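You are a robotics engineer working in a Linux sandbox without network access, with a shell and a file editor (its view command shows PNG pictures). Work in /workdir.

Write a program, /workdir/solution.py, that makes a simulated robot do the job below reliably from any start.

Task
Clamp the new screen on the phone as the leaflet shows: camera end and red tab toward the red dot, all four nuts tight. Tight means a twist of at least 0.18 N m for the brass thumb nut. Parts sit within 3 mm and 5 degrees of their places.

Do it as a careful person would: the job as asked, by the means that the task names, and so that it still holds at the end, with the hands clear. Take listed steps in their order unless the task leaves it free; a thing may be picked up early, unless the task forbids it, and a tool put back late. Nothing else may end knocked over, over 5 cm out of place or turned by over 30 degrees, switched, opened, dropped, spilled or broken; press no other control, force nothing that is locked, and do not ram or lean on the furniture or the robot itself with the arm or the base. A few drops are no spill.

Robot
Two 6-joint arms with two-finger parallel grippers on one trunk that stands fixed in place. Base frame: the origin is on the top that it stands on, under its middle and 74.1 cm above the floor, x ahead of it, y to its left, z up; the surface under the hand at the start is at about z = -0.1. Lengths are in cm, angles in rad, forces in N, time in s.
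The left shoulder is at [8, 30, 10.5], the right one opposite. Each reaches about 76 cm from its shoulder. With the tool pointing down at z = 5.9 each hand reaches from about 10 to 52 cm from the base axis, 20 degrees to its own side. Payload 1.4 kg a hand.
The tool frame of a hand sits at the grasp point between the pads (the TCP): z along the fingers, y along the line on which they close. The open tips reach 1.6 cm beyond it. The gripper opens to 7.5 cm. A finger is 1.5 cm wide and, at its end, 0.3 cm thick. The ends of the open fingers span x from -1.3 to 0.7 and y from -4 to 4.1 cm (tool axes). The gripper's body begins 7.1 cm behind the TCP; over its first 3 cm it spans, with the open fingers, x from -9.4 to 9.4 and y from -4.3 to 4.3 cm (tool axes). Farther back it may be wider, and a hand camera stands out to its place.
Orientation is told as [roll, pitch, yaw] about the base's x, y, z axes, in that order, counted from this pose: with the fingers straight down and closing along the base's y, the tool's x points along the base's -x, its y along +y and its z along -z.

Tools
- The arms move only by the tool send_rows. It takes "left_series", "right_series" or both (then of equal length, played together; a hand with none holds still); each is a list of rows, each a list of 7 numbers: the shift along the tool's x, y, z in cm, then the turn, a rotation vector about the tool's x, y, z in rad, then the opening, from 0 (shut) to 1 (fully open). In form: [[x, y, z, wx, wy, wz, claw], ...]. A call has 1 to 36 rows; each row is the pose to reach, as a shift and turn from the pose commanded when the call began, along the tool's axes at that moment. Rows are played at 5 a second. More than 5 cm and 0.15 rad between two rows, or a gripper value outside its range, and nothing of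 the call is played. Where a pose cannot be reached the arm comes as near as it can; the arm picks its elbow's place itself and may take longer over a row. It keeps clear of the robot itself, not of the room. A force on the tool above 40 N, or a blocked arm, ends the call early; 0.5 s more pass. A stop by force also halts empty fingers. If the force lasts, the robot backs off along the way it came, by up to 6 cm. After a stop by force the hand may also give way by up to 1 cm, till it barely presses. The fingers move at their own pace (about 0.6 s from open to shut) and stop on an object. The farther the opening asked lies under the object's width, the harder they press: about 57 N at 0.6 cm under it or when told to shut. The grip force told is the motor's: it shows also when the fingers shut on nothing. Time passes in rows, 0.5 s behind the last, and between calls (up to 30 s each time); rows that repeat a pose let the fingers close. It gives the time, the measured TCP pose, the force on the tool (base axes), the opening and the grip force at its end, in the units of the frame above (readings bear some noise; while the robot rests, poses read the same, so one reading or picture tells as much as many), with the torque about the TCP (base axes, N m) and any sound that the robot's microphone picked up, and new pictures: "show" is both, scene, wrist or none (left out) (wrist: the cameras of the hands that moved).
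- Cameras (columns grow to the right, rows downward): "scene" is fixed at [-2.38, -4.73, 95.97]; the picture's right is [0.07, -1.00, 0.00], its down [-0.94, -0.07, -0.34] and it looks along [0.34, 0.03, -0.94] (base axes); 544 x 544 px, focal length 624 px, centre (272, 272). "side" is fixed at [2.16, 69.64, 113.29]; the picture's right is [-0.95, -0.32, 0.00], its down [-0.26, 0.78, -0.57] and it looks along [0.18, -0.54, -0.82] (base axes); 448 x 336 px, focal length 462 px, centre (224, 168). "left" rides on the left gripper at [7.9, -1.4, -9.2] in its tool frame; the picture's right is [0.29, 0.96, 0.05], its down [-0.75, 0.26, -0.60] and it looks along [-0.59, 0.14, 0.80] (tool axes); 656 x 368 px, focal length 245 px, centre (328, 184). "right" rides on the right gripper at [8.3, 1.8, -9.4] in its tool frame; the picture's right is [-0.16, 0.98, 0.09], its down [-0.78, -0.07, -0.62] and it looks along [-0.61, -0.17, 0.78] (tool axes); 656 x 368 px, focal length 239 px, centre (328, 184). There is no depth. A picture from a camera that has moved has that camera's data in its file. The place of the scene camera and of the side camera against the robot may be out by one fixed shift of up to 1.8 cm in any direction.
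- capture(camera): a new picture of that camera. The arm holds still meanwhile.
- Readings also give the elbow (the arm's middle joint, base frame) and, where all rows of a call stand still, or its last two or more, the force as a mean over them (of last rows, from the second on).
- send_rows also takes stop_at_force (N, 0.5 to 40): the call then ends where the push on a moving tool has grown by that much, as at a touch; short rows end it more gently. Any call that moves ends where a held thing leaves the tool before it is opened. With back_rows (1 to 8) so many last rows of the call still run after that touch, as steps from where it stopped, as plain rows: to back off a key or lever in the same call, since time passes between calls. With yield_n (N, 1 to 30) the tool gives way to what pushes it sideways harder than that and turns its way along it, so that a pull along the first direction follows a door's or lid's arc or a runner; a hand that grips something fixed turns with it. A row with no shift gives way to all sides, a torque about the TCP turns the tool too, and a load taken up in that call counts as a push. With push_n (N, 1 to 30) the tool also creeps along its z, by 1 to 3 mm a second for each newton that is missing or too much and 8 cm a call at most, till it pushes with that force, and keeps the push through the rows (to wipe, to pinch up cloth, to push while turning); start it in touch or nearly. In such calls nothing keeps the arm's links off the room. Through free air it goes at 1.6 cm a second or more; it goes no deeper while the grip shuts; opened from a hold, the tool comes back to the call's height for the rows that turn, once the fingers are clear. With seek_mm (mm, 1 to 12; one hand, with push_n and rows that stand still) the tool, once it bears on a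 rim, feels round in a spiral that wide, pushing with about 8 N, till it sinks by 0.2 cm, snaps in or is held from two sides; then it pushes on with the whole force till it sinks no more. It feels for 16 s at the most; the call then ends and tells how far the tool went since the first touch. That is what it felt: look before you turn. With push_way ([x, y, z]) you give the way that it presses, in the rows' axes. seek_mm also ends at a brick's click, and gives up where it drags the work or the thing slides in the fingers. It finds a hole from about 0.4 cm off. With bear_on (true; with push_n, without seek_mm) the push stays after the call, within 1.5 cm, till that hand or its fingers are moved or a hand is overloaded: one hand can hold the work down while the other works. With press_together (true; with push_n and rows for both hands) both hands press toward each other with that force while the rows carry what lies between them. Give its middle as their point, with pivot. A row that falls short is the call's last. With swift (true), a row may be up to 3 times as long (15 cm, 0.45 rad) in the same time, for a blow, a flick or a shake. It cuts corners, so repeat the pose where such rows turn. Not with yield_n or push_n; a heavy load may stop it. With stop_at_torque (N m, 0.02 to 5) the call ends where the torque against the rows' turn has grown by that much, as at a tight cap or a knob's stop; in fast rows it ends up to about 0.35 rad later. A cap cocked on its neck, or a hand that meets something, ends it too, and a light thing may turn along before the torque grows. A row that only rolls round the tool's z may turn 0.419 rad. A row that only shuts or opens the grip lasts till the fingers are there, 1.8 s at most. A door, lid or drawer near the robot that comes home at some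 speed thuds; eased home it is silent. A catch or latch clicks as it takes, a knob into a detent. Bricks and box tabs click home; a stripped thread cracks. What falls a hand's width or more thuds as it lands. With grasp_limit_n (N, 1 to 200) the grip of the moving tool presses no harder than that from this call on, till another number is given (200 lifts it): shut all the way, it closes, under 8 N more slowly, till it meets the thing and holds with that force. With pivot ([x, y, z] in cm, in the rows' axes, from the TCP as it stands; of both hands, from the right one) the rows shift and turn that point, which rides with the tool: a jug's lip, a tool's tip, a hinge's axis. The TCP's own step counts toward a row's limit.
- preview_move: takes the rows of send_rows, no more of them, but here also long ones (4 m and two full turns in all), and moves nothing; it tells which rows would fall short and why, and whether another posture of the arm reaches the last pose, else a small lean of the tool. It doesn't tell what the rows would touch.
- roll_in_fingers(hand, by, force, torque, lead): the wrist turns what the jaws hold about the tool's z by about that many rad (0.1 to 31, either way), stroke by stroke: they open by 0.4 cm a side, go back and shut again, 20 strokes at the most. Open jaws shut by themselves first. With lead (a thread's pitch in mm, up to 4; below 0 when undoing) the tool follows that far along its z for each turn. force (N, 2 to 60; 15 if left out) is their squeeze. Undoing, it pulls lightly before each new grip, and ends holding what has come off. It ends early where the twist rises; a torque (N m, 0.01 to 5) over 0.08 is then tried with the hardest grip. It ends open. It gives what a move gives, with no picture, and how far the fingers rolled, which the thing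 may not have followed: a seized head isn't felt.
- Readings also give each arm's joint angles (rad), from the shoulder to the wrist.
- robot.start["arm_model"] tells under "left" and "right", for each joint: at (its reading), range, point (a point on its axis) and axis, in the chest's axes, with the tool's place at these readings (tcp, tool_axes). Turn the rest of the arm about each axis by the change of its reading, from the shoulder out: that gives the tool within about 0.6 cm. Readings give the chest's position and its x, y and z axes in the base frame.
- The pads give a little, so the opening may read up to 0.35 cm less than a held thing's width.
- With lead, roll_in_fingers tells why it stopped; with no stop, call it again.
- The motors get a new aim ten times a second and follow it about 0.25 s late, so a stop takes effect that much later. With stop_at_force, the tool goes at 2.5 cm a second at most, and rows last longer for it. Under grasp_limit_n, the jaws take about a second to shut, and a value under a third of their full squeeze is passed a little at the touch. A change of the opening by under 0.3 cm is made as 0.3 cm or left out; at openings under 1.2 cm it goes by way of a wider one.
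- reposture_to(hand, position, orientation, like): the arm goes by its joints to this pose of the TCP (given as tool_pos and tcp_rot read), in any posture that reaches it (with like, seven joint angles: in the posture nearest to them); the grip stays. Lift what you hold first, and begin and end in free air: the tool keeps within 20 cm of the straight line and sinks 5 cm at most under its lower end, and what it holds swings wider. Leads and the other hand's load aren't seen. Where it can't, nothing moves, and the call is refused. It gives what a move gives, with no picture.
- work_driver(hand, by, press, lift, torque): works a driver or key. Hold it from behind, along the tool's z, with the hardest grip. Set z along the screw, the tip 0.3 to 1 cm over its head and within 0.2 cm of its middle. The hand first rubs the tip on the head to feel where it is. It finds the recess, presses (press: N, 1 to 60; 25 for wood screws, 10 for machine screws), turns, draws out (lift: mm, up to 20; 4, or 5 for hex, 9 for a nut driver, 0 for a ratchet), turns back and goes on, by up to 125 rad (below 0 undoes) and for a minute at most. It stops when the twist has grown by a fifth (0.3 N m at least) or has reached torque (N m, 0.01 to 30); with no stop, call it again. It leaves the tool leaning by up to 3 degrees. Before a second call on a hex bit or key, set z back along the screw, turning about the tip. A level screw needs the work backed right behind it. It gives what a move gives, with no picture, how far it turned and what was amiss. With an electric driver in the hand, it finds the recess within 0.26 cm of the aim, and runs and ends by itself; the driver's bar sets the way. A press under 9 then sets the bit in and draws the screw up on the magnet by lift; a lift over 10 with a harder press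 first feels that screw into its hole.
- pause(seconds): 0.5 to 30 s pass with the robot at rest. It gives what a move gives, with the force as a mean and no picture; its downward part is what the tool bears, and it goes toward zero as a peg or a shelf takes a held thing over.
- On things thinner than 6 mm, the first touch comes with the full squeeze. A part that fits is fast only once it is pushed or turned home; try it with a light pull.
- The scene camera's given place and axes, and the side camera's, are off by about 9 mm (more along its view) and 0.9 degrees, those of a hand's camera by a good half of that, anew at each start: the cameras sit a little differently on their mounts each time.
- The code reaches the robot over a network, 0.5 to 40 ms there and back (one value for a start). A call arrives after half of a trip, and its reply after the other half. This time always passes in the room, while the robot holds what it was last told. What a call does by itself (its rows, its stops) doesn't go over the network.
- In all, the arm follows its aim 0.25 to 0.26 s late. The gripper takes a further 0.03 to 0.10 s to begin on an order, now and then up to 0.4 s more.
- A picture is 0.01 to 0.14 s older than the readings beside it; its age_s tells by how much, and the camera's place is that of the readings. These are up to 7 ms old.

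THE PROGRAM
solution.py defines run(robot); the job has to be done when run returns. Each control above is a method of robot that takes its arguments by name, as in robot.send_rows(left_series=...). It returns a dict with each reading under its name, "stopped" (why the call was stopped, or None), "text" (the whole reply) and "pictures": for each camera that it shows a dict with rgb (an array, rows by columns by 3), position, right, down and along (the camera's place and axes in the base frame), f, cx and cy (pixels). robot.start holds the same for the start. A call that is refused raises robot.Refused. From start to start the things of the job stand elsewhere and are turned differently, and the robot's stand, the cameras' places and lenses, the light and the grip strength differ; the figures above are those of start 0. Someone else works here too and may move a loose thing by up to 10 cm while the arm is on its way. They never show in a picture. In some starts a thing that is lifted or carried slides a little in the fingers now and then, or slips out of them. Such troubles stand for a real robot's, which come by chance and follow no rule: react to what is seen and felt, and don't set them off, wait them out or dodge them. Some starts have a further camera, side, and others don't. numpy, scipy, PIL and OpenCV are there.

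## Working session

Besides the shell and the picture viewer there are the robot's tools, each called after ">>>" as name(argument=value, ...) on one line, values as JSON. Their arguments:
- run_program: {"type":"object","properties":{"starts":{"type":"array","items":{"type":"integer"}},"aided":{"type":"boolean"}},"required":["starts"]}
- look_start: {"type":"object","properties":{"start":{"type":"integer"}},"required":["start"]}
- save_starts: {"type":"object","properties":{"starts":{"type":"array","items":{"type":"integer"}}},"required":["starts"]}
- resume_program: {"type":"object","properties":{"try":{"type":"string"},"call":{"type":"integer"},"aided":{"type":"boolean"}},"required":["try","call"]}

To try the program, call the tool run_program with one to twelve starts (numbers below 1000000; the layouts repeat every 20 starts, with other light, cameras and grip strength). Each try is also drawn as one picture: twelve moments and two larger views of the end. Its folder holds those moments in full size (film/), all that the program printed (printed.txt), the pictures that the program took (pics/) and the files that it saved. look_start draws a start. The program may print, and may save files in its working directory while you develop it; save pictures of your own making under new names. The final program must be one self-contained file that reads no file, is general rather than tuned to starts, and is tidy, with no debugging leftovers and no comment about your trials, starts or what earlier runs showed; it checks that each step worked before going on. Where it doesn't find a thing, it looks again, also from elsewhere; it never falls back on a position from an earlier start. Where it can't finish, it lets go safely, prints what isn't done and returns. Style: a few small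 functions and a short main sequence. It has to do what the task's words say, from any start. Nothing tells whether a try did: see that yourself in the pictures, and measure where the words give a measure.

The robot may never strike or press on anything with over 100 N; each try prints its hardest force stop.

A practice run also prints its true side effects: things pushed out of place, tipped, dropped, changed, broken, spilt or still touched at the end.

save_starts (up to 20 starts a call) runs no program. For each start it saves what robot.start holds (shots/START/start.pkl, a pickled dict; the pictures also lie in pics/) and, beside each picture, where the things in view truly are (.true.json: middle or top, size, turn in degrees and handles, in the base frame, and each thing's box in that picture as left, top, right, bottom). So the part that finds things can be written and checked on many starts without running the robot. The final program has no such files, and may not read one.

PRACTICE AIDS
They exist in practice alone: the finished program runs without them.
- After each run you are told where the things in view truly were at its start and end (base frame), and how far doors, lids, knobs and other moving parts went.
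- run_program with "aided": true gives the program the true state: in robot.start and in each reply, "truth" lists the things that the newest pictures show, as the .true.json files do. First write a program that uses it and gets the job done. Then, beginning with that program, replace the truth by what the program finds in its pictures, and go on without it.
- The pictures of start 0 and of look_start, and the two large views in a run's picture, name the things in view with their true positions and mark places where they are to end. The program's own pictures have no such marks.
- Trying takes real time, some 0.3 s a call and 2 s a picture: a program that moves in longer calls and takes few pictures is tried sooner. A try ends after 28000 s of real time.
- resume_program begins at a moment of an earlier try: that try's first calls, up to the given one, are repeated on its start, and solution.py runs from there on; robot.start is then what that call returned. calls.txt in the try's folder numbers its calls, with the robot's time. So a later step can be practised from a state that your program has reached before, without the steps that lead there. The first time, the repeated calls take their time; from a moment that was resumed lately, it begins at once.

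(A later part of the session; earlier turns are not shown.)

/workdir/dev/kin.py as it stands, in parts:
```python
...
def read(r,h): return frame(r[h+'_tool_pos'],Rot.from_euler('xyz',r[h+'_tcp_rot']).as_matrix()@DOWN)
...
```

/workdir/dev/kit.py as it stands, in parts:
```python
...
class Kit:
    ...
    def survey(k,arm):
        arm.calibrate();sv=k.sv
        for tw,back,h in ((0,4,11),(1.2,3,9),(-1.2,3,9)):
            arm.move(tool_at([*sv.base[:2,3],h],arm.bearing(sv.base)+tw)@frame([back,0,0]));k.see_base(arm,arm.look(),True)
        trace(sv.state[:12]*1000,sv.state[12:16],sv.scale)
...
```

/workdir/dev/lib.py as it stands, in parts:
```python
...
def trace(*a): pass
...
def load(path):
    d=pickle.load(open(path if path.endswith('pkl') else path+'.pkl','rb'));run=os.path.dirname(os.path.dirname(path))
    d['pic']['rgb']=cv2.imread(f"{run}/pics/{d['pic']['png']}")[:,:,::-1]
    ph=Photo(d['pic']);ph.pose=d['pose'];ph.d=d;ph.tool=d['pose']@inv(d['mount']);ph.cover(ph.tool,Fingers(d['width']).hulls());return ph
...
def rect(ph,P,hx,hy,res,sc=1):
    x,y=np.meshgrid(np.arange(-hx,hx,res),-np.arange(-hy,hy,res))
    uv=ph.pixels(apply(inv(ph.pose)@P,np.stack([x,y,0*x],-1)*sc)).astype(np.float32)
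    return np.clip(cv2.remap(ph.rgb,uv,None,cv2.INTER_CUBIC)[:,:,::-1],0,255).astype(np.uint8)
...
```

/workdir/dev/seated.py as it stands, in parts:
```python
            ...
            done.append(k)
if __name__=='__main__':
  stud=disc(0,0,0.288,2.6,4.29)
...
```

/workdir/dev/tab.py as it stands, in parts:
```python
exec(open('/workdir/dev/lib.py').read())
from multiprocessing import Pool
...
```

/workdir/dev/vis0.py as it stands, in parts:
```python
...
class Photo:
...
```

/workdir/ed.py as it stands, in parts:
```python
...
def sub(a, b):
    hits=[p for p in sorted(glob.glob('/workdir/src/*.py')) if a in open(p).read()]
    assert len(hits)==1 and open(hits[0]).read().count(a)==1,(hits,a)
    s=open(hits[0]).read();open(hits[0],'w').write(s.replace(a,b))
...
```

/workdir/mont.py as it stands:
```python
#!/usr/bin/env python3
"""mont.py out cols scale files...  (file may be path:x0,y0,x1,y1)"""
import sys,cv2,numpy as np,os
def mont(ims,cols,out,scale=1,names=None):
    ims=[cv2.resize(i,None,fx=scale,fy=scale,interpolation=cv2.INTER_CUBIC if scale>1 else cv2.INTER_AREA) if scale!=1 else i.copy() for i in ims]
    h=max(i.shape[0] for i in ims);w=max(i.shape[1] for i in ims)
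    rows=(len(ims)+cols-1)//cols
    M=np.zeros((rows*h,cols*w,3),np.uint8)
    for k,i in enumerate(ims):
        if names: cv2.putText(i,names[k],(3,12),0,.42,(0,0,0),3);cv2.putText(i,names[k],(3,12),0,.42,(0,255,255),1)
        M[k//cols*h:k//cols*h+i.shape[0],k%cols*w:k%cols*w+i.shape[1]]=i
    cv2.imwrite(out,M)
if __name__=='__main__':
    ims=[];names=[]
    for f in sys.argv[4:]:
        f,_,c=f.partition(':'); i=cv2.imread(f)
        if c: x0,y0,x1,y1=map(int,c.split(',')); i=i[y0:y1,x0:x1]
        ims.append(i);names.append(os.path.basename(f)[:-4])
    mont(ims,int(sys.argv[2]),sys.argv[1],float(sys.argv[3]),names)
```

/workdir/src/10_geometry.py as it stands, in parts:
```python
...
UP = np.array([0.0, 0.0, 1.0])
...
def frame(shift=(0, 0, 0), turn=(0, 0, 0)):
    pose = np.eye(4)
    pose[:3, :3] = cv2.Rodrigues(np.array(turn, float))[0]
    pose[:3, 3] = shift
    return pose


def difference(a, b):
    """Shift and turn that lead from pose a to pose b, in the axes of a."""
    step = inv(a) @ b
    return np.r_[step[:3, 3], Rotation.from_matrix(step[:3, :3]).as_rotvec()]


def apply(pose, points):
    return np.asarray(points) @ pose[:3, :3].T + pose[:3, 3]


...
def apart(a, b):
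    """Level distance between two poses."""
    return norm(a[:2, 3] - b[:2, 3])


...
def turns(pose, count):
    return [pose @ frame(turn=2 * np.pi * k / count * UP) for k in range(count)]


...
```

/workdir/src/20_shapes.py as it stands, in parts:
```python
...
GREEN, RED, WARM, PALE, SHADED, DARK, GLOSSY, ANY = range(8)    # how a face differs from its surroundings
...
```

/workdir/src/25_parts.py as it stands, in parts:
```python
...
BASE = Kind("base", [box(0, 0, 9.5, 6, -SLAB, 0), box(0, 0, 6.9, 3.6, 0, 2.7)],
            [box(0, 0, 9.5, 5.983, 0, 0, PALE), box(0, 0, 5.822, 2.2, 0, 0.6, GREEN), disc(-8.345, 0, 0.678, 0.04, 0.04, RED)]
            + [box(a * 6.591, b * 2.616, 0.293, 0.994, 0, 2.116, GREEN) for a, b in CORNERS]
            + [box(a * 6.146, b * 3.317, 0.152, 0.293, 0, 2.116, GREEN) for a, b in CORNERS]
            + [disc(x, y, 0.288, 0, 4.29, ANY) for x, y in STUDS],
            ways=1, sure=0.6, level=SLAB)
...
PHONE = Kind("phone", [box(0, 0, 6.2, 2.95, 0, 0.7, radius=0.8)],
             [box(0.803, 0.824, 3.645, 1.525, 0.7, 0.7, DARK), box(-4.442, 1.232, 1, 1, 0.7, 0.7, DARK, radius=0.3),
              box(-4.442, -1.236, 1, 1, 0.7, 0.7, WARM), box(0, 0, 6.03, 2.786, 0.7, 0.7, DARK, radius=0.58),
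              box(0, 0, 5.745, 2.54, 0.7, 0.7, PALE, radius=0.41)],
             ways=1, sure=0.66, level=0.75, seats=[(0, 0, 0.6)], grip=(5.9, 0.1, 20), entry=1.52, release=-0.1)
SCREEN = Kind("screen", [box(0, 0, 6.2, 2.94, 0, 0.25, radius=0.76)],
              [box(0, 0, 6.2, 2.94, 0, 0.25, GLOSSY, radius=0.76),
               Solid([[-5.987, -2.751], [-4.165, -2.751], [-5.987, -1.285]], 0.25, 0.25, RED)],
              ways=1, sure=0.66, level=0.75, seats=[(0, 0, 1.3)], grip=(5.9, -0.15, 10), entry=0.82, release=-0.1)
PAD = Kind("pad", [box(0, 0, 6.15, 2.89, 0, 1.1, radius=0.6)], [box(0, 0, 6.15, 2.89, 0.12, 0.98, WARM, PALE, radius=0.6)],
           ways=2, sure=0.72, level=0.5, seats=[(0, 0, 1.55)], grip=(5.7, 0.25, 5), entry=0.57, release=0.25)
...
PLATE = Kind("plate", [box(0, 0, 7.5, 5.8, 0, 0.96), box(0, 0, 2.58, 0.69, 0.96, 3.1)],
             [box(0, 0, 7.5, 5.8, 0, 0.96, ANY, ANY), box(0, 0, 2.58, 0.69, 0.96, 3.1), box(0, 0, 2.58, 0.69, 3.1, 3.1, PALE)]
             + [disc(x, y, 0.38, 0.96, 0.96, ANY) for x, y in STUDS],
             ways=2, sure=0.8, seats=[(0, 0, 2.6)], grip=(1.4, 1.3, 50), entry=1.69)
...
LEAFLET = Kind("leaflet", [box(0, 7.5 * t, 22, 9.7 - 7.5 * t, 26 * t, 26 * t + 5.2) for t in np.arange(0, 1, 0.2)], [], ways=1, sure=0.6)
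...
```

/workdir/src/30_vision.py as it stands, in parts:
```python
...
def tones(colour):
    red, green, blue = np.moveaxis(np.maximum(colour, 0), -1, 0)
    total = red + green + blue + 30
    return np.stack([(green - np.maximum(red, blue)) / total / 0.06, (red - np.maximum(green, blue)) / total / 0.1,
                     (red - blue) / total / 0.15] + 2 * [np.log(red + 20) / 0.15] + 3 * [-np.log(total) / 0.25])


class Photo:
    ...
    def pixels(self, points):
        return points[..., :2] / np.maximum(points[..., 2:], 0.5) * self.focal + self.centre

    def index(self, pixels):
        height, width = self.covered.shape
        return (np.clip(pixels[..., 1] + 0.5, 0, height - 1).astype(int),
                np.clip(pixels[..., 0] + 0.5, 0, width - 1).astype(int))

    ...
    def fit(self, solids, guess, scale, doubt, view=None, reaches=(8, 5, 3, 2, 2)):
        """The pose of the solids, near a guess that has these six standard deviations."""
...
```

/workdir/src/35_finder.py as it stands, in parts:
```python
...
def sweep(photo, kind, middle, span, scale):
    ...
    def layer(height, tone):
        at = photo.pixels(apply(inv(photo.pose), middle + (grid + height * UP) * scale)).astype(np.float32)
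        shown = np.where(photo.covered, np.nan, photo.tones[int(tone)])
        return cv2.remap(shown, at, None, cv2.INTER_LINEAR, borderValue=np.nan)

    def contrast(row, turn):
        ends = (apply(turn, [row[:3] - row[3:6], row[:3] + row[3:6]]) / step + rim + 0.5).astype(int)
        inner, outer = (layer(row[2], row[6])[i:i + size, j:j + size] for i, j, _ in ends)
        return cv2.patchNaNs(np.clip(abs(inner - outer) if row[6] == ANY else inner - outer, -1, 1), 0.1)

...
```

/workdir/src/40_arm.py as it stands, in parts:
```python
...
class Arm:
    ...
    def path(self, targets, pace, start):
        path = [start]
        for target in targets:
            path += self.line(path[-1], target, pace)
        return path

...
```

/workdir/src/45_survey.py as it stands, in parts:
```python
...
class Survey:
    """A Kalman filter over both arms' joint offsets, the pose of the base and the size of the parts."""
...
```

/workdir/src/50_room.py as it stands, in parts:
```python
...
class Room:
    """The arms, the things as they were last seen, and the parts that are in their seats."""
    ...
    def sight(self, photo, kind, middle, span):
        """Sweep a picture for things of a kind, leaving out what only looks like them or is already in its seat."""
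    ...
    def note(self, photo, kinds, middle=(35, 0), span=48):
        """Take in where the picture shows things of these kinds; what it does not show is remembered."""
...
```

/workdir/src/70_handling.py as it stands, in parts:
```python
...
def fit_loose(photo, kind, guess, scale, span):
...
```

```bash
cd /workdir && P=runs/046_start125/pics; python3 - <<'E'
import cv2
a=cv2.imread('/workdir/runs/046_start125/pics/060_scene.png')[300:450,70:220]
cv2.imwrite('/workdir/v/z.png',cv2.resize(a,None,fx=5,fy=5,interpolation=cv2.INTER_CUBIC))
E
./mont.py v/m.png 4 0.55 $P/106_left.png $P/109_left.png $P/114_right.png $P/116_right.png $P/140_right.png $P/143_right.png $P/160_right.png $P/177_right.png $P/182_left.png $P/185_left.png $P/207_left.png $P/213_right.png $P/215_right.png $P/220_right.png $P/224_left.png $P/232_left.png
```

```text
(no output)
```

View /workdir/v/z.png

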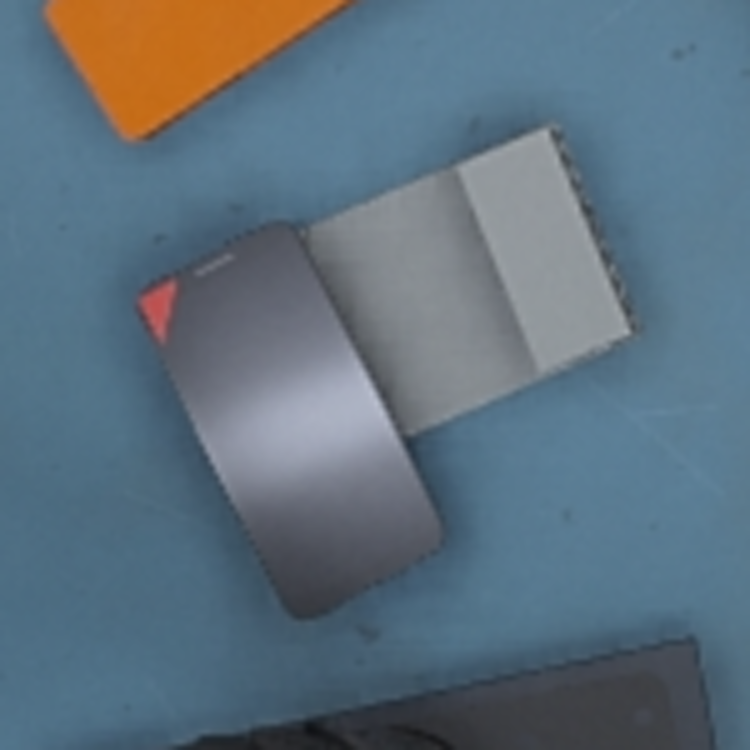

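View /workdir/v/m.png

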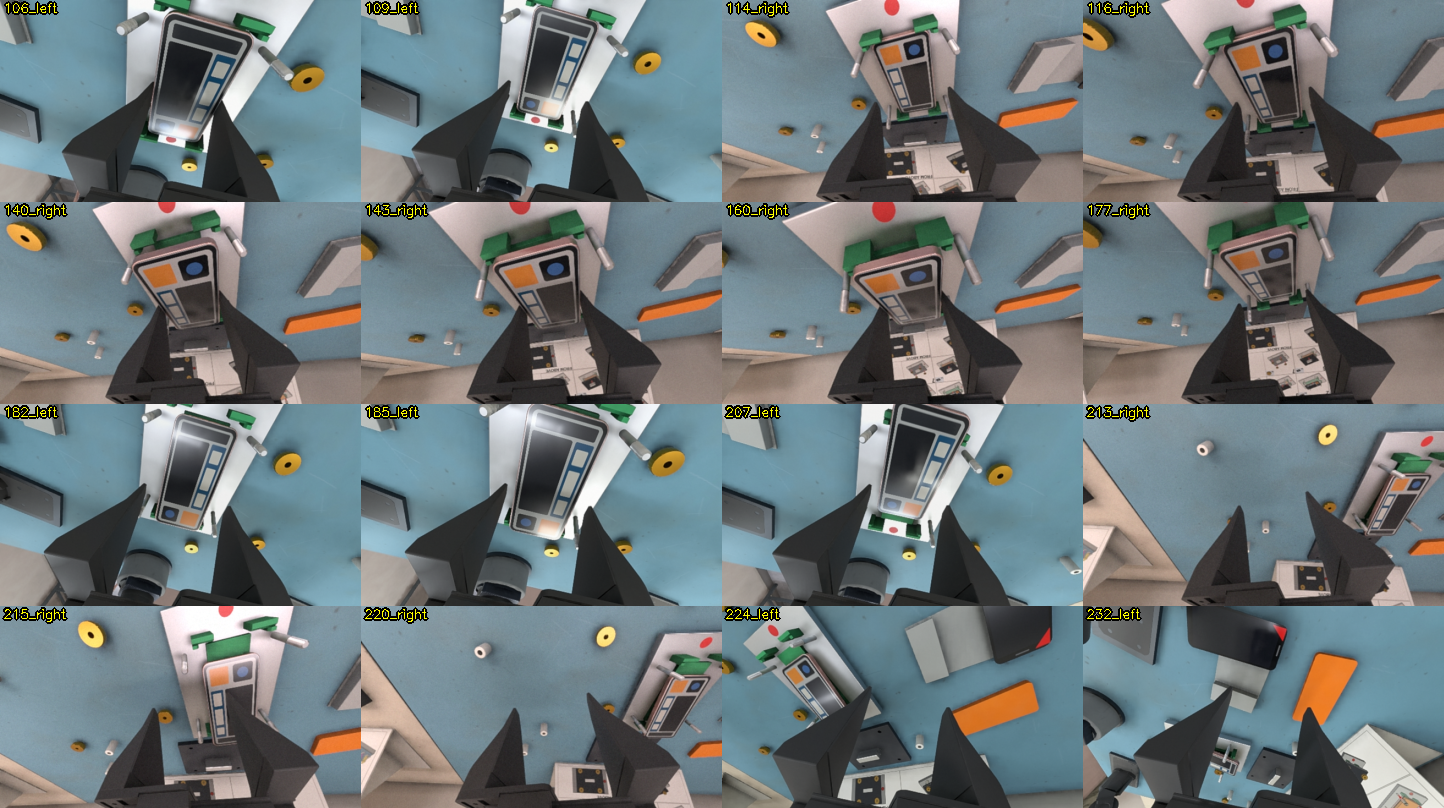

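```bash
cd /workdir && nproc && cat > dev/s1.py <<'E'
exec(open('/workdir/dev/lib.py').read())
from multiprocessing import Pool
def trace_photo(*a): pass
def pic(p):
    d=json.load(open(p.replace('.png','.json')));d['rgb']=cv2.imread(p)[:,:,::-1];return d
class Rob:
    start=start(0)
def room_of(run):
    room=Room(Rob());p=pic(f'{run}/pics/006_scene.png')
    room.note(Photo(p),[LEAFLET,BASE]);guess=room.sightings[BASE][0][1];photo=Photo(p)
    ray=(photo.fit(BASE.solids,guess,1,[2,2,10,.001,.001,.1]).pose-photo.pose)[:3,3]
    room.survey=Survey(room.arms,guess,(guess-photo.pose)[2,3]/ray[2]);return room,p
def one(run):
    try: room,p=room_of(run)
    except Exception as e: return run,None
    out={}
    for k in (BASE,PHONE,SCREEN,PAD,PLATE):
        f=sorted(room.sight(Photo(p),k,(35,0),48),key=lambda s:-s[0]);g=[x for x in f if apart(x[1],f[0][1])>4]
        out[k.name]=(float(f[0][0]),float(g[0][0]),f[0][1],g[0][1])
    return run,out
if __name__=='__main__':
    R={}
    for r in sorted(glob.glob('/workdir/runs/0*_start*')):
        if os.path.exists(r+'/pics/006_scene.png') and os.path.exists(r+'/pics/005_scene.png'): R[int(r.split('start')[1])]=r
    cv2.setNumThreads(1)
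    with Pool(4) as P: res=dict(P.map(one,[R[k] for k in sorted(R)],1))
    pickle.dump(res,open(f'/workdir/dev/{sys.argv[1]}.pkl','wb'))
    print(len(res),[r for r in res if not res[r]])
    for k in 'base phone screen pad plate'.split():
        L=[(round(o[k][0],2),round(o[k][1],2),r.split('start')[1]) for r,o in res.items() if o]
        print(k,'low',sorted(L)[:8],'\n   false',sorted(L,key=lambda x:-x[1])[:6])
E
time python3 dev/s1.py s_old
```

```text
2
97 []
base low [(0.88, 0.34, '63'), (0.88, 0.35, '43'), (0.89, 0.34, '71'), (0.89, 0.4, '46'), (0.89, 0.49, '99'), (0.9, 0.38, '123'), (0.9, 0.39, '3'), (0.91, 0.49, '79')] 
   false [(0.93, 0.51, '59'), (0.91, 0.49, '79'), (0.89, 0.49, '99'), (0.95, 0.47, '119'), (0.99, 0.46, '117'), (0.92, 0.44, '56')]
phone low [(0.54, 0.4, '96'), (0.76, 0.41, '125'), (0.84, 0.4, '45'), (0.84, 0.46, '67'), (0.87, 0.46, '111'), (0.88, 0.48, '41'), (0.89, 0.38, '79'), (0.89, 0.38, '95')] 
   false [(0.93, 0.6, '88'), (0.97, 0.52, '108'), (0.97, 0.5, '81'), (0.98, 0.5, '101'), (0.92, 0.5, '110'), (0.97, 0.49, '87')]
screen low [(0.48, 0.47, '67'), (0.5, 0.49, '125'), (0.53, 0.43, '96'), (0.6, 0.49, '107'), (0.61, 0.48, '85'), (0.62, 0.46, '86'), (0.63, 0.39, '63'), (0.64, 0.46, '97')] 
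   false [(0.94, 0.62, '126'), (0.98, 0.6, '68'), (0.97, 0.6, '130'), (0.88, 0.58, '46'), (0.95, 0.57, '2'), (0.96, 0.57, '53')]
pad low [(0.96, 0.42, '43'), (0.96, 0.46, '3'), (0.97, 0.41, '63'), (0.97, 0.43, '123'), (0.97, 0.45, '83'), (0.99, 0.47, '103'), (1.0, 0.42, '128'), (1.0, 0.42, '76')] 
   false [(1.0, 0.75, '126'), (1.0, 0.63, '46'), (1.0, 0.62, '86'), (1.0, 0.59, '102'), (1.0, 0.56, '53'), (1.0, 0.56, '59')]
plate low [(0.66, 0.55, '86'), (0.82, 0.65, '45'), (0.83, 0.75, '121'), (0.84, 0.68, '9'), (0.85, 0.6, '46'), (0.85, 0.66, '129'), (0.85, 0.73, '109'), (0.86, 0.7, '61')] 
   false [(0.98, 0.81, '113'), (0.98, 0.79, '119'), (0.95, 0.78, '59'), (0.89, 0.77, '84'), (0.83, 0.75, '121'), (0.97, 0.74, '3')]
real	2m17.684s
user	4m26.602s
sys	0m4.978s
```

```bash
cd /workdir && cat > dev/s2.py <<'E'
src=open('/workdir/dev/s1.py').read().split("def one(")[0];exec(src)
import inspect
old_tones=tones
def new_tones(colour):
    t=old_tones(colour);red,green,blue=np.moveaxis(np.maximum(colour,0),-1,0);total=red+green+blue+30
    t[1]=np.maximum(red-green-abs(green-blue),0)/total/0.1;return t
S=open('/workdir/src/35_finder.py').read()
A='''        return cv2.patchNaNs(np.clip(abs(inner - outer) if row[6] == ANY else inner - outer, -1, 1), 0.1)'''
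V={'old':(old_tones,A),'v1':(new_tones,A),
 'v2':(new_tones,A.replace('row[6] == ANY','row[6] >= GLOSSY')),
 'v3':(new_tones,'''        if row[6]==GLOSSY:
            a,b=(layer(row[2], WARM)[i:i + size, j:j + size] for i, j, _ in ends)
            return cv2.patchNaNs(np.clip(np.maximum(abs(inner-outer),1.5*abs(a-b)),-1,1),0.1)
'''+A)}
def one(run):
    global tones
    tones=old_tones;exec(S,globals())
    c=f'/workdir/dev/cache/{os.path.basename(run)}.pkl'
    if os.path.exists(c):
        room=Room(Rob());room.sightings[LEAFLET],g,sc=pickle.load(open(c,'rb'));room.survey=Survey(room.arms,g,sc);p=pic(f'{run}/pics/006_scene.png')
    else:
        room,p=room_of(run);pickle.dump((room.sightings[LEAFLET],room.survey.base,room.survey.scale),open(c,'wb'))
    out={}
    for n,(t,code) in V.items():
        tones=t;exec(S.replace(A,code),globals())
        f=sorted(room.sight(Photo(p),SCREEN,(35,0),48),key=lambda s:-s[0]);g=[x for x in f if apart(x[1],f[0][1])>4]
        out[n]=(float(f[0][0]),float(g[0][0]),f[0][1],g[0][1])
    return run,out
if __name__=='__main__':
    os.makedirs('/workdir/dev/cache',exist_ok=True)
    runs=list(pickle.load(open('/workdir/dev/s_old.pkl','rb')))
    cv2.setNumThreads(1)
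    with Pool(2) as P: res=dict(P.map(one,runs,1))
    pickle.dump(res,open('/workdir/dev/s2.pkl','wb'))
    for k in V:
        L=[(round(o[k][0],2),round(o[k][1],2),r.split('start')[1]) for r,o in res.items() if o]
        print(k,'low',sorted(L)[:10],'\n   false',sorted(L,key=lambda x:-x[1])[:6],'\n   margin',sorted(L,key=lambda x:x[0]-x[1])[:6])
        print('   differs',[(r.split('start')[1],round(norm(difference(o[k][2],o['v3'][2])*[1,1,1,6,6,6]),1)) for r,o in res.items() if norm(difference(o[k][2],o['v3'][2])*[1,1,1,6,6,6])>1.2])
E
time python3 dev/s2.py
```

```text
old low [(0.48, 0.47, '67'), (0.5, 0.49, '125'), (0.53, 0.43, '96'), (0.6, 0.49, '107'), (0.61, 0.48, '85'), (0.62, 0.46, '86'), (0.63, 0.39, '63'), (0.64, 0.46, '97'), (0.64, 0.48, '114'), (0.69, 0.45, '66')] 
   false [(0.94, 0.62, '126'), (0.98, 0.6, '68'), (0.97, 0.6, '130'), (0.88, 0.58, '46'), (0.95, 0.57, '2'), (0.96, 0.57, '53')] 
   margin [(0.48, 0.47, '67'), (0.5, 0.49, '125'), (0.53, 0.43, '96'), (0.6, 0.49, '107'), (0.61, 0.48, '85'), (0.62, 0.46, '86')]
   differs [('63', np.float64(1.4)), ('66', np.float64(1.6)), ('67', np.float64(1.3)), ('82', np.float64(1.2)), ('85', np.float64(1.4)), ('86', np.float64(10.4)), ('96', np.float64(1.9)), ('125', np.float64(32.7))]
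v1 low [(0.46, 0.46, '67'), (0.49, 0.45, '125'), (0.53, 0.42, '96'), (0.55, 0.37, '86'), (0.55, 0.45, '107'), (0.57, 0.38, '63'), (0.61, 0.43, '85'), (0.63, 0.39, '114'), (0.64, 0.43, '97'), (0.68, 0.4, '66')] 
   false [(0.97, 0.52, '130'), (0.85, 0.51, '50'), (0.79, 0.51, '70'), (0.92, 0.51, '110'), (0.93, 0.51, '121'), (0.93, 0.5, '2')] 
   margin [(0.46, 0.46, '67'), (0.49, 0.45, '125'), (0.55, 0.45, '107'), (0.53, 0.42, '96'), (0.61, 0.43, '85'), (0.55, 0.37, '86')]
   differs [('63', np.float64(2.0)), ('66', np.float64(1.6)), ('67', np.float64(49.9)), ('82', np.float64(1.2)), ('85', np.float64(1.4)), ('86', np.float64(10.4)), ('96', np.float64(1.9)), ('125', np.float64(24.9))]
v2 low [(0.72, 0.55, '125'), (0.77, 0.61, '67'), (0.79, 0.56, '86'), (0.8, 0.55, '114'), (0.8, 0.57, '63'), (0.8, 0.63, '49'), (0.81, 0.56, '66'), (0.82, 0.62, '124'), (0.82, 0.62, '44'), (0.83, 0.58, '108')] 
   false [(0.83, 0.69, '51'), (0.91, 0.68, '9'), (0.9, 0.68, '13'), (0.89, 0.68, '50'), (0.88, 0.68, '69'), (0.89, 0.67, '3')] 
   margin [(0.83, 0.69, '51'), (0.77, 0.61, '67'), (0.72, 0.55, '125'), (0.8, 0.63, '49'), (0.83, 0.64, '79'), (0.82, 0.62, '44')]
   differs []
v3 low [(0.8, 0.67, '49'), (0.81, 0.57, '86'), (0.82, 0.62, '67'), (0.83, 0.58, '63'), (0.85, 0.55, '114'), (0.86, 0.6, '66'), (0.86, 0.62, '55'), (0.86, 0.69, '51'), (0.87, 0.61, '127'), (0.87, 0.61, '95')] 
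   false [(0.94, 0.77, '9'), (0.87, 0.77, '124'), (0.96, 0.75, '68'), (0.93, 0.73, '3'), (0.94, 0.73, '117'), (0.95, 0.72, '84')] 
   margin [(0.87, 0.77, '124'), (0.8, 0.67, '49'), (0.94, 0.77, '9'), (0.86, 0.69, '51'), (0.9, 0.71, '58'), (0.9, 0.71, '123')]
   differs []
real	2m11.240s
user	4m11.259s
sys	0m7.279s
```

```bash
cd /workdir && cat > dev/s3.py <<'E'
exec(open('/workdir/dev/s1.py').read().split("def one(")[0])
res=pickle.load(open('/workdir/dev/s2.pkl','rb'));k=sys.argv[1]
def tile(r,P,txt):
    ph=Photo(pic(f'{r}/pics/006_scene.png'));im=np.ascontiguousarray(rect(ph,P,10,7,0.07))
    cv2.rectangle(im,(int(3.8/.07),int(4.06/.07)),(int(16.2/.07),int(9.94/.07)),(0,255,255),1);cv2.putText(im,txt,(3,14),0,.5,(255,0,255),1);return im
a=[tile(r,o[k][3],f"{r.split('start')[1]} {o[k][1]:.2f}") for r,o in sorted(res.items(),key=lambda x:-x[1][k][1])[:10]]
b=[tile(r,o[k][2],f"{r.split('start')[1]} {o[k][0]:.2f}") for r,o in sorted(res.items(),key=lambda x:x[1][k][0])[:10]]
T=a+b
cv2.imwrite('/workdir/v/m.png',np.vstack([np.hstack(T[i:i+5]) for i in range(0,20,5)]))
E
python3 dev/s3.py v2
```

```text
(no output)
```

View /workdir/v/m.png

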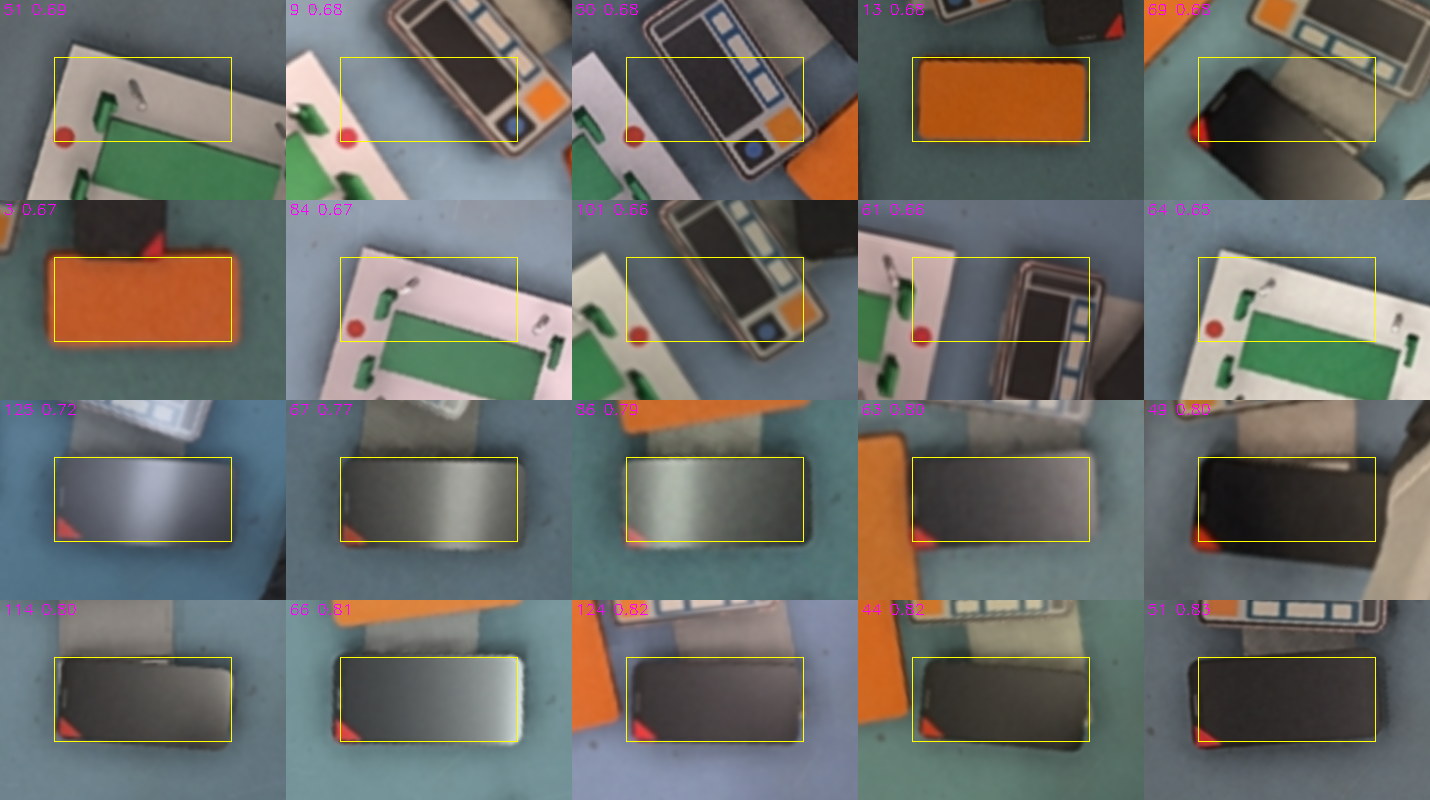

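```bash
cd /workdir && cat dev/trace.py | head -120; cat ed.py; ls runs/044_start93 | head; ls runs/044_start93/* | head -20; cat dev/tab.py | head -40
```

```text
import pickle, os, time
np.set_printoptions(precision=2, suppress=True, linewidth=200)
TR = dict(n=0, log=None, robot=None, last=None, calls=0, t=0)
def trace(*a):
    if TR['log'] is None: TR['log'] = open('trace.txt', 'w')
    print(f"[{TR['calls']} {TR['t']:.0f}s]", *[round(float(x), 3) if isinstance(x, (float, np.floating)) else x for x in a], file=TR['log'], flush=True)
def trace_move(arm):
    r = arm.reply; TR['t'] = r['t']
    if TR['t'] > TR.get('cap', 2600): raise SystemError('dev time cap')
    with open('moves.pkl', 'ab') as f: pickle.dump((TR['calls'], arm.side, arm.aim, arm.joints, r[arm.side + '_ft_force'], r[arm.side + '_torque'], arm.chain(arm.joints)), f)
    trace('  mv', arm.side[0], arm.pose()[:3, 3], 'lag', ((arm.aim - arm.joints) * 1000).round().astype(int), 'F', r[arm.side + '_ft_force'], 'w', arm.width, r[arm.side + '_grasp_force'],
          [(k, v) for k, v in r.items() if not k.startswith(('left_', 'right_', 'chest', 'text', 'truth', 'pictures')) and 'joints allow' not in k and k != 't' and v] or '')
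def trace_photo(arm, photo):
    os.makedirs('dbg', exist_ok=True)
    photo.name = f"dbg/{TR['calls']:04d}_{arm.side[0] if arm else 's'}"
    if not arm: pickle.dump(dict(pic=TR["last"], pose=photo.pose, covered=np.packbits(photo.covered)), open(photo.name + ".pkl", "wb"))
    if arm: pickle.dump(dict(pic=TR['last'], pose=photo.pose, mount=arm.mount, width=arm.width, joints=arm.joints, offset=arm.offset, side=arm.side, state=TR['survey'].state if TR.get('survey') else None), open(photo.name + '.pkl', 'wb'))
def trace_fit(photo, at, met):
    if not hasattr(photo, 'name'): return
    if not hasattr(photo, 'im'):
        im = np.clip(photo.rgb[:, :, ::-1], 0, 255).astype(np.uint8)
        photo.im = cv2.resize(im, None, fx=2, fy=2, interpolation=cv2.INTER_CUBIC)
    for p, g in zip(at, met):
        cv2.circle(photo.im, tuple((np.clip((p + .5) * 2 - .5, -99, 3000) * 4).round().astype(int).tolist()), 3, (255, 0, 255) if g else (0, 255, 255), -1, cv2.LINE_AA, 2)
    cv2.imwrite(photo.name + '.jpg', photo.im, [cv2.IMWRITE_JPEG_QUALITY, 88])
class Spy:
    def __init__(s, robot): s.r = robot; s.start = robot.start; s.Refused = robot.Refused; s.truth = robot.start.get('truth'); TR['robot'] = s
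    def __getattr__(s, name):
        def call(**k):
            r = getattr(s.r, name)(**k); TR['calls'] += 1
            if r.get('pictures'):
                p = list(r['pictures'].values())[0]
                TR['last'] = dict(p, rgb=None, png=sorted(os.listdir('pics'), key=lambda f: (int(f.split('_')[0]), f.endswith('png')))[-1])
                s.truth = r.get('truth')
            return r
        return call
def true(name):
    return [(t['centre'], t['yaw'], t['tilt']) for t in (TR['robot'].truth or []) if name in t['name'].split()]
MM = np.array([10, 10, 10, 1e3, 1e3, 1e3])
def near(kind, pose):
    return sorted(true(states(kind)[0].name), key=lambda t: norm(t[0] - pose[:3, 3]))[:1]
import glob
def sub(a, b):
    hits=[p for p in sorted(glob.glob('/workdir/src/*.py')) if a in open(p).read()]
    assert len(hits)==1 and open(hits[0]).read().count(a)==1,(hits,a)
    s=open(hits[0]).read();open(hits[0],'w').write(s.replace(a,b))
def fn(name, text):
    """replace a whole def (top level or method) by text"""
    import re
    for p in sorted(glob.glob('/workdir/src/*.py')):
        s=open(p).read();m=re.search(r'^( *)def '+name+r'\(.*\n(?:\1 +.*\n|\n(?=\1 ))*',s,re.M)
        if m: open(p,'w').write(s[:m.start()]+text.lstrip('\n')+(s[m.end():] if text else s[m.end():].lstrip('\n')));return
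    raise KeyError(name)
calls.txt
dbg
film
film.png
moves.pkl
pics
printed.txt
solution.py
trace.txt
runs/044_start93/calls.txt
runs/044_start93/film.png
runs/044_start93/moves.pkl
runs/044_start93/printed.txt
runs/044_start93/solution.py
runs/044_start93/trace.txt

runs/044_start93/dbg:
0003_s.pkl
0004_s.pkl
0005_s.jpg
0005_s.pkl
0008_r.jpg
0008_r.pkl
0010_r.jpg
0010_r.pkl
0012_r.jpg
0012_r.pkl
0016_l.jpg
0016_l.pkl
exec(open('/workdir/dev/lib.py').read())
from multiprocessing import Pool
def jobs():
    for f in sorted(glob.glob('/workdir/runs/0[34]*/trace.txt')):
        for l in open(f):
            m=re.match(r'\[(\d+) \S+\s+see screen (\S+) .*\[\(\[(.*)\], (\S+), (\d+)\)\]',l)
            if m:
                p=glob.glob(os.path.dirname(f)+'/dbg/%04d_[lr].pkl'%int(m.group(1)))
                if p: yield p[0],float(m.group(2)),[float(x) for x in m.group(3).split(',')],float(m.group(4)),int(m.group(5))
def one(j):
    p,sh,c,yaw,t=j
    try: ph=load(p)
    except Exception as e: return None
    sc=ph.d['state'][16]
    f=fit_loose(ph,SCREEN,frame(c,np.radians(yaw)*UP),sc,2.5)
    tab=SCREEN.solids[1].marks*[0.97,0.95,1]+0.25*UP
    at=ph.index(ph.pixels(np.array([apply(inv(ph.pose)@t_,tab*sc) for t_ in turns(f.pose,2)])))
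    return p[14:],t,round(f.share,2),(ph.tones[RED][at]*(ph.covered[at]==0)).max(1).round(1),ph.rgb[at][...,0].max(1).round(),ph.covered[at].mean(1).round(1)
with Pool(8) as P: R=[r for r in P.map(one,list(jobs())) if r]
R.sort(key=lambda r:r[3][0])
for r in R[:24]: print(*r)
print(np.sort([r[3][1] for r in R])[-14:]); print(np.sort([r[4][0] for r in R if r[5][0]<0.5])[:20]); print(np.percentile([r[4][1] for r in R],[10,25,50,75,90]))
```

```bash
cd /workdir && PYTHONPATH=. python3 - <<'E'
from ed import *
sub("""    return np.stack([(green - np.maximum(red, blue)) / total / 0.06, (red - np.maximum(green, blue)) / total / 0.1,""",
    """    return np.stack([(green - np.maximum(red, blue)) / total / 0.06, np.maximum(red - green - abs(green - blue), 0) / total / 0.1,""")
E
cat > dev/s4.py <<'E'
exec(open('/workdir/dev/lib.py').read())
from multiprocessing import Pool
def jobs():
    for f in sorted(glob.glob('/workdir/runs/0[34]*/trace.txt')):
        for l in open(f):
            m=re.match(r'\[(\d+) \S+\s+(see|SEATED) (screen|phone|upturned screen) (\S+) .*\[\(\[(.*)\], (\S+), (\d+)\)\]',l)
            if m:
                p=glob.glob(os.path.dirname(f)+'/dbg/%04d_[lr].pkl'%int(m.group(1)))
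                if p: yield p[0],m[2],m[3],[float(x) for x in m[5].split(',')],float(m[6]),int(m[7])
def one(j):
    p,what,name,c,yaw,t=j
    try: ph=load(p)
    except Exception as e: return None
    sc=ph.d['state'][16]
    f=fit_loose(ph,SCREEN,frame(c,np.radians(yaw)*UP),sc,2.5)
    g=[ph.fit(PHONE.solids[:3],T@frame(-0.45*UP),sc,[0.3,0.3,0.5,.02,.02,.03]) for T in turns(f.pose,2)]
    tab=SCREEN.solids[1].marks*[0.97,0.95,1]+0.25*UP
    at=ph.index(ph.pixels(np.array([apply(inv(ph.pose)@t_,tab*sc) for t_ in turns(f.pose,2)])))
    return p[14:],what,name,t,round(f.share,2),round(max(x.share for x in g),2),max(x.count for x in g),(ph.tones[RED][at]*(ph.covered[at]==0)).max(1).round(1),ph.covered[at].mean(1).round(1)
cv2.setNumThreads(1)
with Pool(2) as P: R=[r for r in P.map(one,list(jobs())) if r]
pickle.dump(R,open('/workdir/dev/s4.pkl','wb'))
A=[r for r in R if r[2]=='phone'];B=[r for r in R if r[2]!='phone'];print(len(A),len(B))
for r in sorted(A,key=lambda r:r[5])[:12]: print(*r)
print()
for r in sorted(B,key=lambda r:-r[5])[:12]: print(*r)
print(np.sort([r[6] for r in A])[:12],np.sort([r[6] for r in B])[-12:])
print('tab on phone',np.sort([r[7].max() for r in A])[-12:])
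print('tab on screen',np.sort([r[7][0] for r in B if r[2]=='screen' and r[8][0]<.5])[:25],np.sort([r[7][1] for r in B if r[2]=='screen'])[-10:])
E
time python3 dev/s4.py
```

```text
275 551
042_start98/dbg/0085_l.pkl SEATED phone 0 0.81 0.11 34 [0.  0.1] [0.8 0. ]
044_start98/dbg/0087_l.pkl SEATED phone 0 0.84 0.11 33 [0.  0.1] [0.9 0. ]
035_start61/dbg/0184_l.pkl SEATED phone 0 0.76 0.13 35 [0.2 0.3] [0.8 0. ]
035_start61/dbg/0163_l.pkl see phone 0 0.78 0.15 33 [0.4 0.3] [0.7 0. ]
035_start79/dbg/0090_l.pkl SEATED phone 0 0.78 0.15 37 [0.4 0.3] [0.8 0. ]
039_start90/dbg/0055_r.pkl SEATED phone 0 0.63 0.15 33 [0. 0.] [0. 0.]
042_start86/dbg/0023_l.pkl see phone 0 0.77 0.15 35 [0.8 0.3] [0.6 0. ]
035_start66/dbg/0050_l.pkl SEATED phone 0 0.81 0.16 46 [0.2 0. ] [0.7 0. ]
041_start111/dbg/0047_r.pkl SEATED phone 0 0.75 0.16 40 [0.5 0.3] [0.4 0. ]
042_start111/dbg/0065_l.pkl see phone 3 0.76 0.17 39 [0. 0.] [0.8 0. ]
031_start66/dbg/0025_l.pkl see phone 0 0.74 0.18 37 [0.1 0. ] [0.7 0. ]
041_start105/dbg/0054_l.pkl SEATED phone 0 0.67 0.18 57 [0.  0.1] [0. 0.]

039_start85/dbg/0129_r.pkl see screen 0 0.97 0.31 47 [4.7 0. ] [0. 0.]
044_start95/dbg/0132_r.pkl see screen 6 0.85 0.3 50 [3.9 0.1] [0. 0.]
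039_start91/dbg/0088_r.pkl see screen 3 0.95 0.29 49 [4.2 0.2] [0.3 0. ]
035_start73/dbg/0107_l.pkl see screen 0 0.91 0.28 46 [3.2 0. ] [0. 0.]
041_start105/dbg/0094_r.pkl see screen 0 0.98 0.28 46 [4.5 0.1] [0. 0.]
042_start99/dbg/0803_l.pkl see screen 0 0.97 0.28 47 [6.3 0.1] [0. 0.]
044_start86/dbg/0236_r.pkl see screen 0 0.98 0.28 50 [3.8 0.2] [0. 0.]
035_start75/dbg/0090_l.pkl see screen 0 0.96 0.27 45 [3.6 0. ] [0. 0.]
039_start91/dbg/0096_r.pkl see screen 3 0.97 0.27 48 [6.3 0. ] [0. 0.]
041_start111/dbg/0127_r.pkl see screen 4 0.82 0.27 45 [3.5 0.3] [0. 0.]
042_start86/dbg/0213_r.pkl see screen 180 0.74 0.27 46 [0.2 0.1] [0. 0.]
042_start93/dbg/0519_r.pkl see screen 0 0.94 0.27 45 [4.  0.4] [0. 0.]
[31 33 33 33 34 34 35 35 35 37 37 39] [46 46 47 47 47 47 48 48 49 50 50 53]
tab on phone [1.  1.  1.  1.1 1.1 1.1 1.1 1.1 1.1 1.3 1.3 1.3]
tab on screen [0.  0.1 0.1 0.2 0.2 0.4 0.9 1.1 1.1 1.3 1.3 1.5 1.5 1.9 2.1 2.2 2.2 2.2 2.3 2.4 2.5 2.6 2.6 2.6 2.7] [0.5 0.5 0.5 0.5 0.5 0.5 0.5 0.5 0.6 0.6]
real	1m12.887s
user	2m16.054s
sys	0m4.704s
```

```bash
cd /workdir && sed -i 's/g=\[ph.fit(PHONE.solids\[:3\].*/g=[ph.search(PHONE.solids[:3],T,sc,[1,1,1,.02,.02,.05],1.2) for T in turns(f.pose,2)]/' dev/s4.py && time python3 dev/s4.py
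```

```text
275 551
039_start70/dbg/0050_r.pkl SEATED phone 0 0.58 0.35 52 [0. 0.] [0.  0.3]
042_start95/dbg/0044_r.pkl see phone 11 0.54 0.4 60 [0.1 0.2] [0. 0.]
031_start77/dbg/0027_l.pkl see phone 0 0.6 0.41 94 [0.1 0. ] [0. 0.]
042_start99/dbg/0085_l.pkl see phone 12 0.77 0.43 72 [0.  0.5] [0.9 0. ]
044_start81/dbg/0067_r.pkl see phone 19 0.54 0.44 72 [0.1 0.3] [0. 0.]
031_start83/dbg/0301_r.pkl see phone 15 0.59 0.47 71 [0. 0.] [0. 0.]
035_start70/dbg/0049_r.pkl SEATED phone 0 0.57 0.49 80 [0.3 0.1] [0. 0.]
042_start111/dbg/0043_l.pkl see phone 11 0.75 0.51 57 [0. 0.] [1. 0.]
041_start105/dbg/0027_l.pkl see phone 0 0.57 0.54 78 [0. 0.] [0. 1.]
044_start111/dbg/0041_r.pkl see phone 11 0.79 0.58 62 [0.  0.2] [1. 0.]
031_start83/dbg/0278_l.pkl see phone 16 0.54 0.61 107 [0. 0.] [0.  0.8]
042_start99/dbg/0048_l.pkl see phone 0 0.58 0.61 91 [0.8 0.1] [0. 0.]

042_start93/dbg/0400_l.pkl see screen 0 0.77 0.49 38 [0. 0.] [1. 0.]
031_start66/dbg/0049_l.pkl see screen 0 0.97 0.47 52 [4.1 0. ] [0. 1.]
042_start93/dbg/0402_l.pkl see screen 0 0.95 0.47 28 [0. 0.] [1. 0.]
035_start70/dbg/0076_l.pkl see screen 0 0.91 0.44 41 [2.9 0. ] [0. 1.]
035_start66/dbg/0055_l.pkl see screen 0 0.96 0.43 51 [4. 0.] [0. 1.]
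043_start93/dbg/0189_r.pkl see screen 0 0.97 0.42 41 [3.6 0. ] [0. 1.]
041_start111/dbg/0225_r.pkl see screen 4 0.85 0.41 53 [5.3 0.2] [0. 0.]
043_start93/dbg/0040_l.pkl see screen 0 0.97 0.4 55 [4. 0.] [0.  0.6]
031_start73/dbg/0114_l.pkl see screen 0 0.91 0.39 54 [4.7 0. ] [0. 0.]
035_start79/dbg/0116_l.pkl see screen 0 0.94 0.37 42 [5. 0.] [0. 1.]
041_start111/dbg/0213_l.pkl see screen 4 0.75 0.37 57 [5.6 0. ] [0. 0.]
042_start93/dbg/0614_l.pkl see screen 0 0.95 0.37 53 [0. 0.] [1. 0.]
[52 53 57 59 60 62 64 71 72 72 78 80] [55 55 55 55 56 56 56 57 57 58 60 62]
tab on phone [1.  1.  1.  1.1 1.1 1.1 1.1 1.1 1.1 1.3 1.3 1.3]
tab on screen [0.  0.1 0.1 0.2 0.2 0.4 0.9 1.1 1.1 1.3 1.3 1.5 1.5 1.9 2.1 2.2 2.2 2.2 2.3 2.4 2.5 2.6 2.6 2.6 2.7] [0.5 0.5 0.5 0.5 0.5 0.5 0.5 0.5 0.6 0.6]
real	2m36.221s
user	5m1.953s
sys	0m4.561s
```

```bash
cd /workdir && cat > dev/s5.py <<'E'
exec(open('/workdir/dev/s4.py').read().split('def one')[0])
def one(j):
    p,what,name,c,yaw,t=j
    try: ph=load(p)
    except Exception as e: return None
    sc=ph.d['state'][16]
    f=fit_loose(ph,SCREEN,frame(c,np.radians(yaw)*UP),sc,2.5)
    face=np.dstack([*np.mgrid[-5:5.1:0.25,-2.25:2.3:0.25],np.full((41,19),.25)])*sc
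    at=ph.index(ph.pixels(apply(inv(ph.pose)@f.pose,face)))
    sh=np.where(ph.covered[at],np.nan,ph.tones[DARK][at]);d=abs(np.diff(sh));ok=~np.isnan(d)
    return p[14:],what,name,t,round(f.share,2),*[round((d>k).sum()/max(1,ok.sum()),3) for k in (.5,1,1.5)],round((d>1).mean(),3)
cv2.setNumThreads(1)
with Pool(2) as P: R=[r for r in P.map(one,list(jobs())) if r]
A=[r for r in R if r[2]=='phone' and r[4]>.42];B=[r for r in R if r[2]!='phone' and r[4]>.42];print(len(A),len(B))
for k in (5,6,7,8): print(np.sort([r[k] for r in A])[:12],np.sort([r[k] for r in B])[-12:])
for r in sorted(B,key=lambda r:-r[6])[:8]: print(*r)
for r in sorted(A,key=lambda r:r[6])[:4]: print(*r)
E
time python3 dev/s5.py
```

```text
275 549
[0.167 0.18  0.182 0.183 0.184 0.187 0.191 0.194 0.194 0.194 0.195 0.195] [0.236 0.238 0.24  0.241 0.244 0.244 0.247 0.248 0.264 0.267 0.267 0.268]
[0.065 0.068 0.085 0.089 0.091 0.096 0.098 0.101 0.102 0.103 0.103 0.104] [0.056 0.056 0.057 0.058 0.06  0.064 0.066 0.066 0.072 0.072 0.079 0.096]
[0.035 0.041 0.043 0.043 0.05  0.051 0.054 0.054 0.054 0.056 0.056 0.057] [0.022 0.023 0.023 0.023 0.026 0.027 0.028 0.03  0.03  0.03  0.035 0.075]
[0.065 0.068 0.084 0.084 0.085 0.088 0.089 0.091 0.096 0.1   0.102 0.103] [0.056 0.056 0.056 0.057 0.058 0.06  0.064 0.066 0.066 0.069 0.072 0.079]
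042_start93/dbg/0400_l.pkl see screen 0 0.77 0.197 0.096 0.075 0.05
042_start111/dbg/0134_r.pkl see screen 13 0.93 0.225 0.079 0.02 0.079
035_start69/dbg/0250_l.pkl see screen 11 0.91 0.165 0.072 0.028 0.069
044_start81/dbg/0493_l.pkl SEATED screen 0 0.96 0.213 0.072 0.001 0.072
031_start72/dbg/0109_r.pkl SEATED screen 0 0.9 0.214 0.066 0.026 0.066
044_start95/dbg/0132_r.pkl see screen 6 0.85 0.18 0.066 0.03 0.066
043_start86/dbg/0283_l.pkl see screen 0 0.64 0.267 0.064 0.018 0.064
043_start86/dbg/0154_l.pkl see screen 0 0.94 0.187 0.06 0.03 0.06
039_start97/dbg/0059_l.pkl SEATED phone 0 0.66 0.182 0.065 0.043 0.065
035_start74/dbg/0046_l.pkl SEATED phone 0 0.59 0.187 0.068 0.035 0.068
044_start99/dbg/0105_l.pkl SEATED phone 0 0.77 0.228 0.085 0.043 0.085
044_start81/dbg/0067_r.pkl see phone 19 0.54 0.218 0.089 0.041 0.089
real	1m11.031s
user	2m13.638s
sys	0m4.505s
```

```bash
cd /workdir && sed -i 's/\*\[round((d>k).sum()\/max(1,ok.sum()),3) for k in (.5,1,1.5)\],round((d>1).mean(),3)/*[round((d>k).mean(),3) for k in (1.5,2,2.5,3)]/' dev/s5.py && time python3 dev/s5.py
```

```text
275 549
[0.035 0.041 0.043 0.043 0.045 0.05  0.051 0.054 0.054 0.054 0.056 0.056] [0.022 0.023 0.023 0.023 0.026 0.027 0.027 0.03  0.03  0.03  0.035 0.039]
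[0.022 0.023 0.023 0.023 0.024 0.026 0.027 0.027 0.028 0.03  0.03  0.033] [0.011 0.011 0.011 0.012 0.012 0.012 0.012 0.015 0.016 0.024 0.024 0.03 ]
[0.011 0.011 0.014 0.015 0.015 0.015 0.015 0.015 0.015 0.016 0.016 0.016] [0.005 0.005 0.007 0.007 0.007 0.008 0.008 0.011 0.011 0.012 0.016 0.02 ]
[0.001 0.003 0.003 0.004 0.004 0.005 0.005 0.007 0.007 0.007 0.007 0.007] [0.003 0.003 0.004 0.004 0.004 0.004 0.005 0.005 0.005 0.007 0.008 0.008]
042_start93/dbg/0400_l.pkl see screen 0 0.77 0.039 0.03 0.02 0.007
035_start73/dbg/0134_l.pkl see screen 4 0.96 0.035 0.024 0.012 0.003
044_start95/dbg/0132_r.pkl see screen 6 0.85 0.03 0.024 0.016 0.003
035_start79/dbg/0118_l.pkl see screen 0 0.96 0.03 0.016 0.007 0.0
039_start92/dbg/0119_r.pkl SEATED screen 0 0.92 0.023 0.015 0.004 0.003
039_start91/dbg/0056_l.pkl see screen 0 0.97 0.022 0.012 0.001 0.0
042_start98/dbg/0234_l.pkl see screen 7 0.96 0.018 0.012 0.003 0.003
043_start86/dbg/0154_l.pkl see screen 0 0.94 0.03 0.012 0.011 0.008
039_start97/dbg/0059_l.pkl SEATED phone 0 0.66 0.043 0.022 0.015 0.005
035_start74/dbg/0046_l.pkl SEATED phone 0 0.59 0.035 0.023 0.011 0.007
044_start81/dbg/0067_r.pkl see phone 19 0.54 0.041 0.023 0.011 0.007
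044_start99/dbg/0105_l.pkl SEATED phone 0 0.77 0.043 0.023 0.02 0.015
real	1m7.430s
user	2m7.815s
sys	0m4.417s
```

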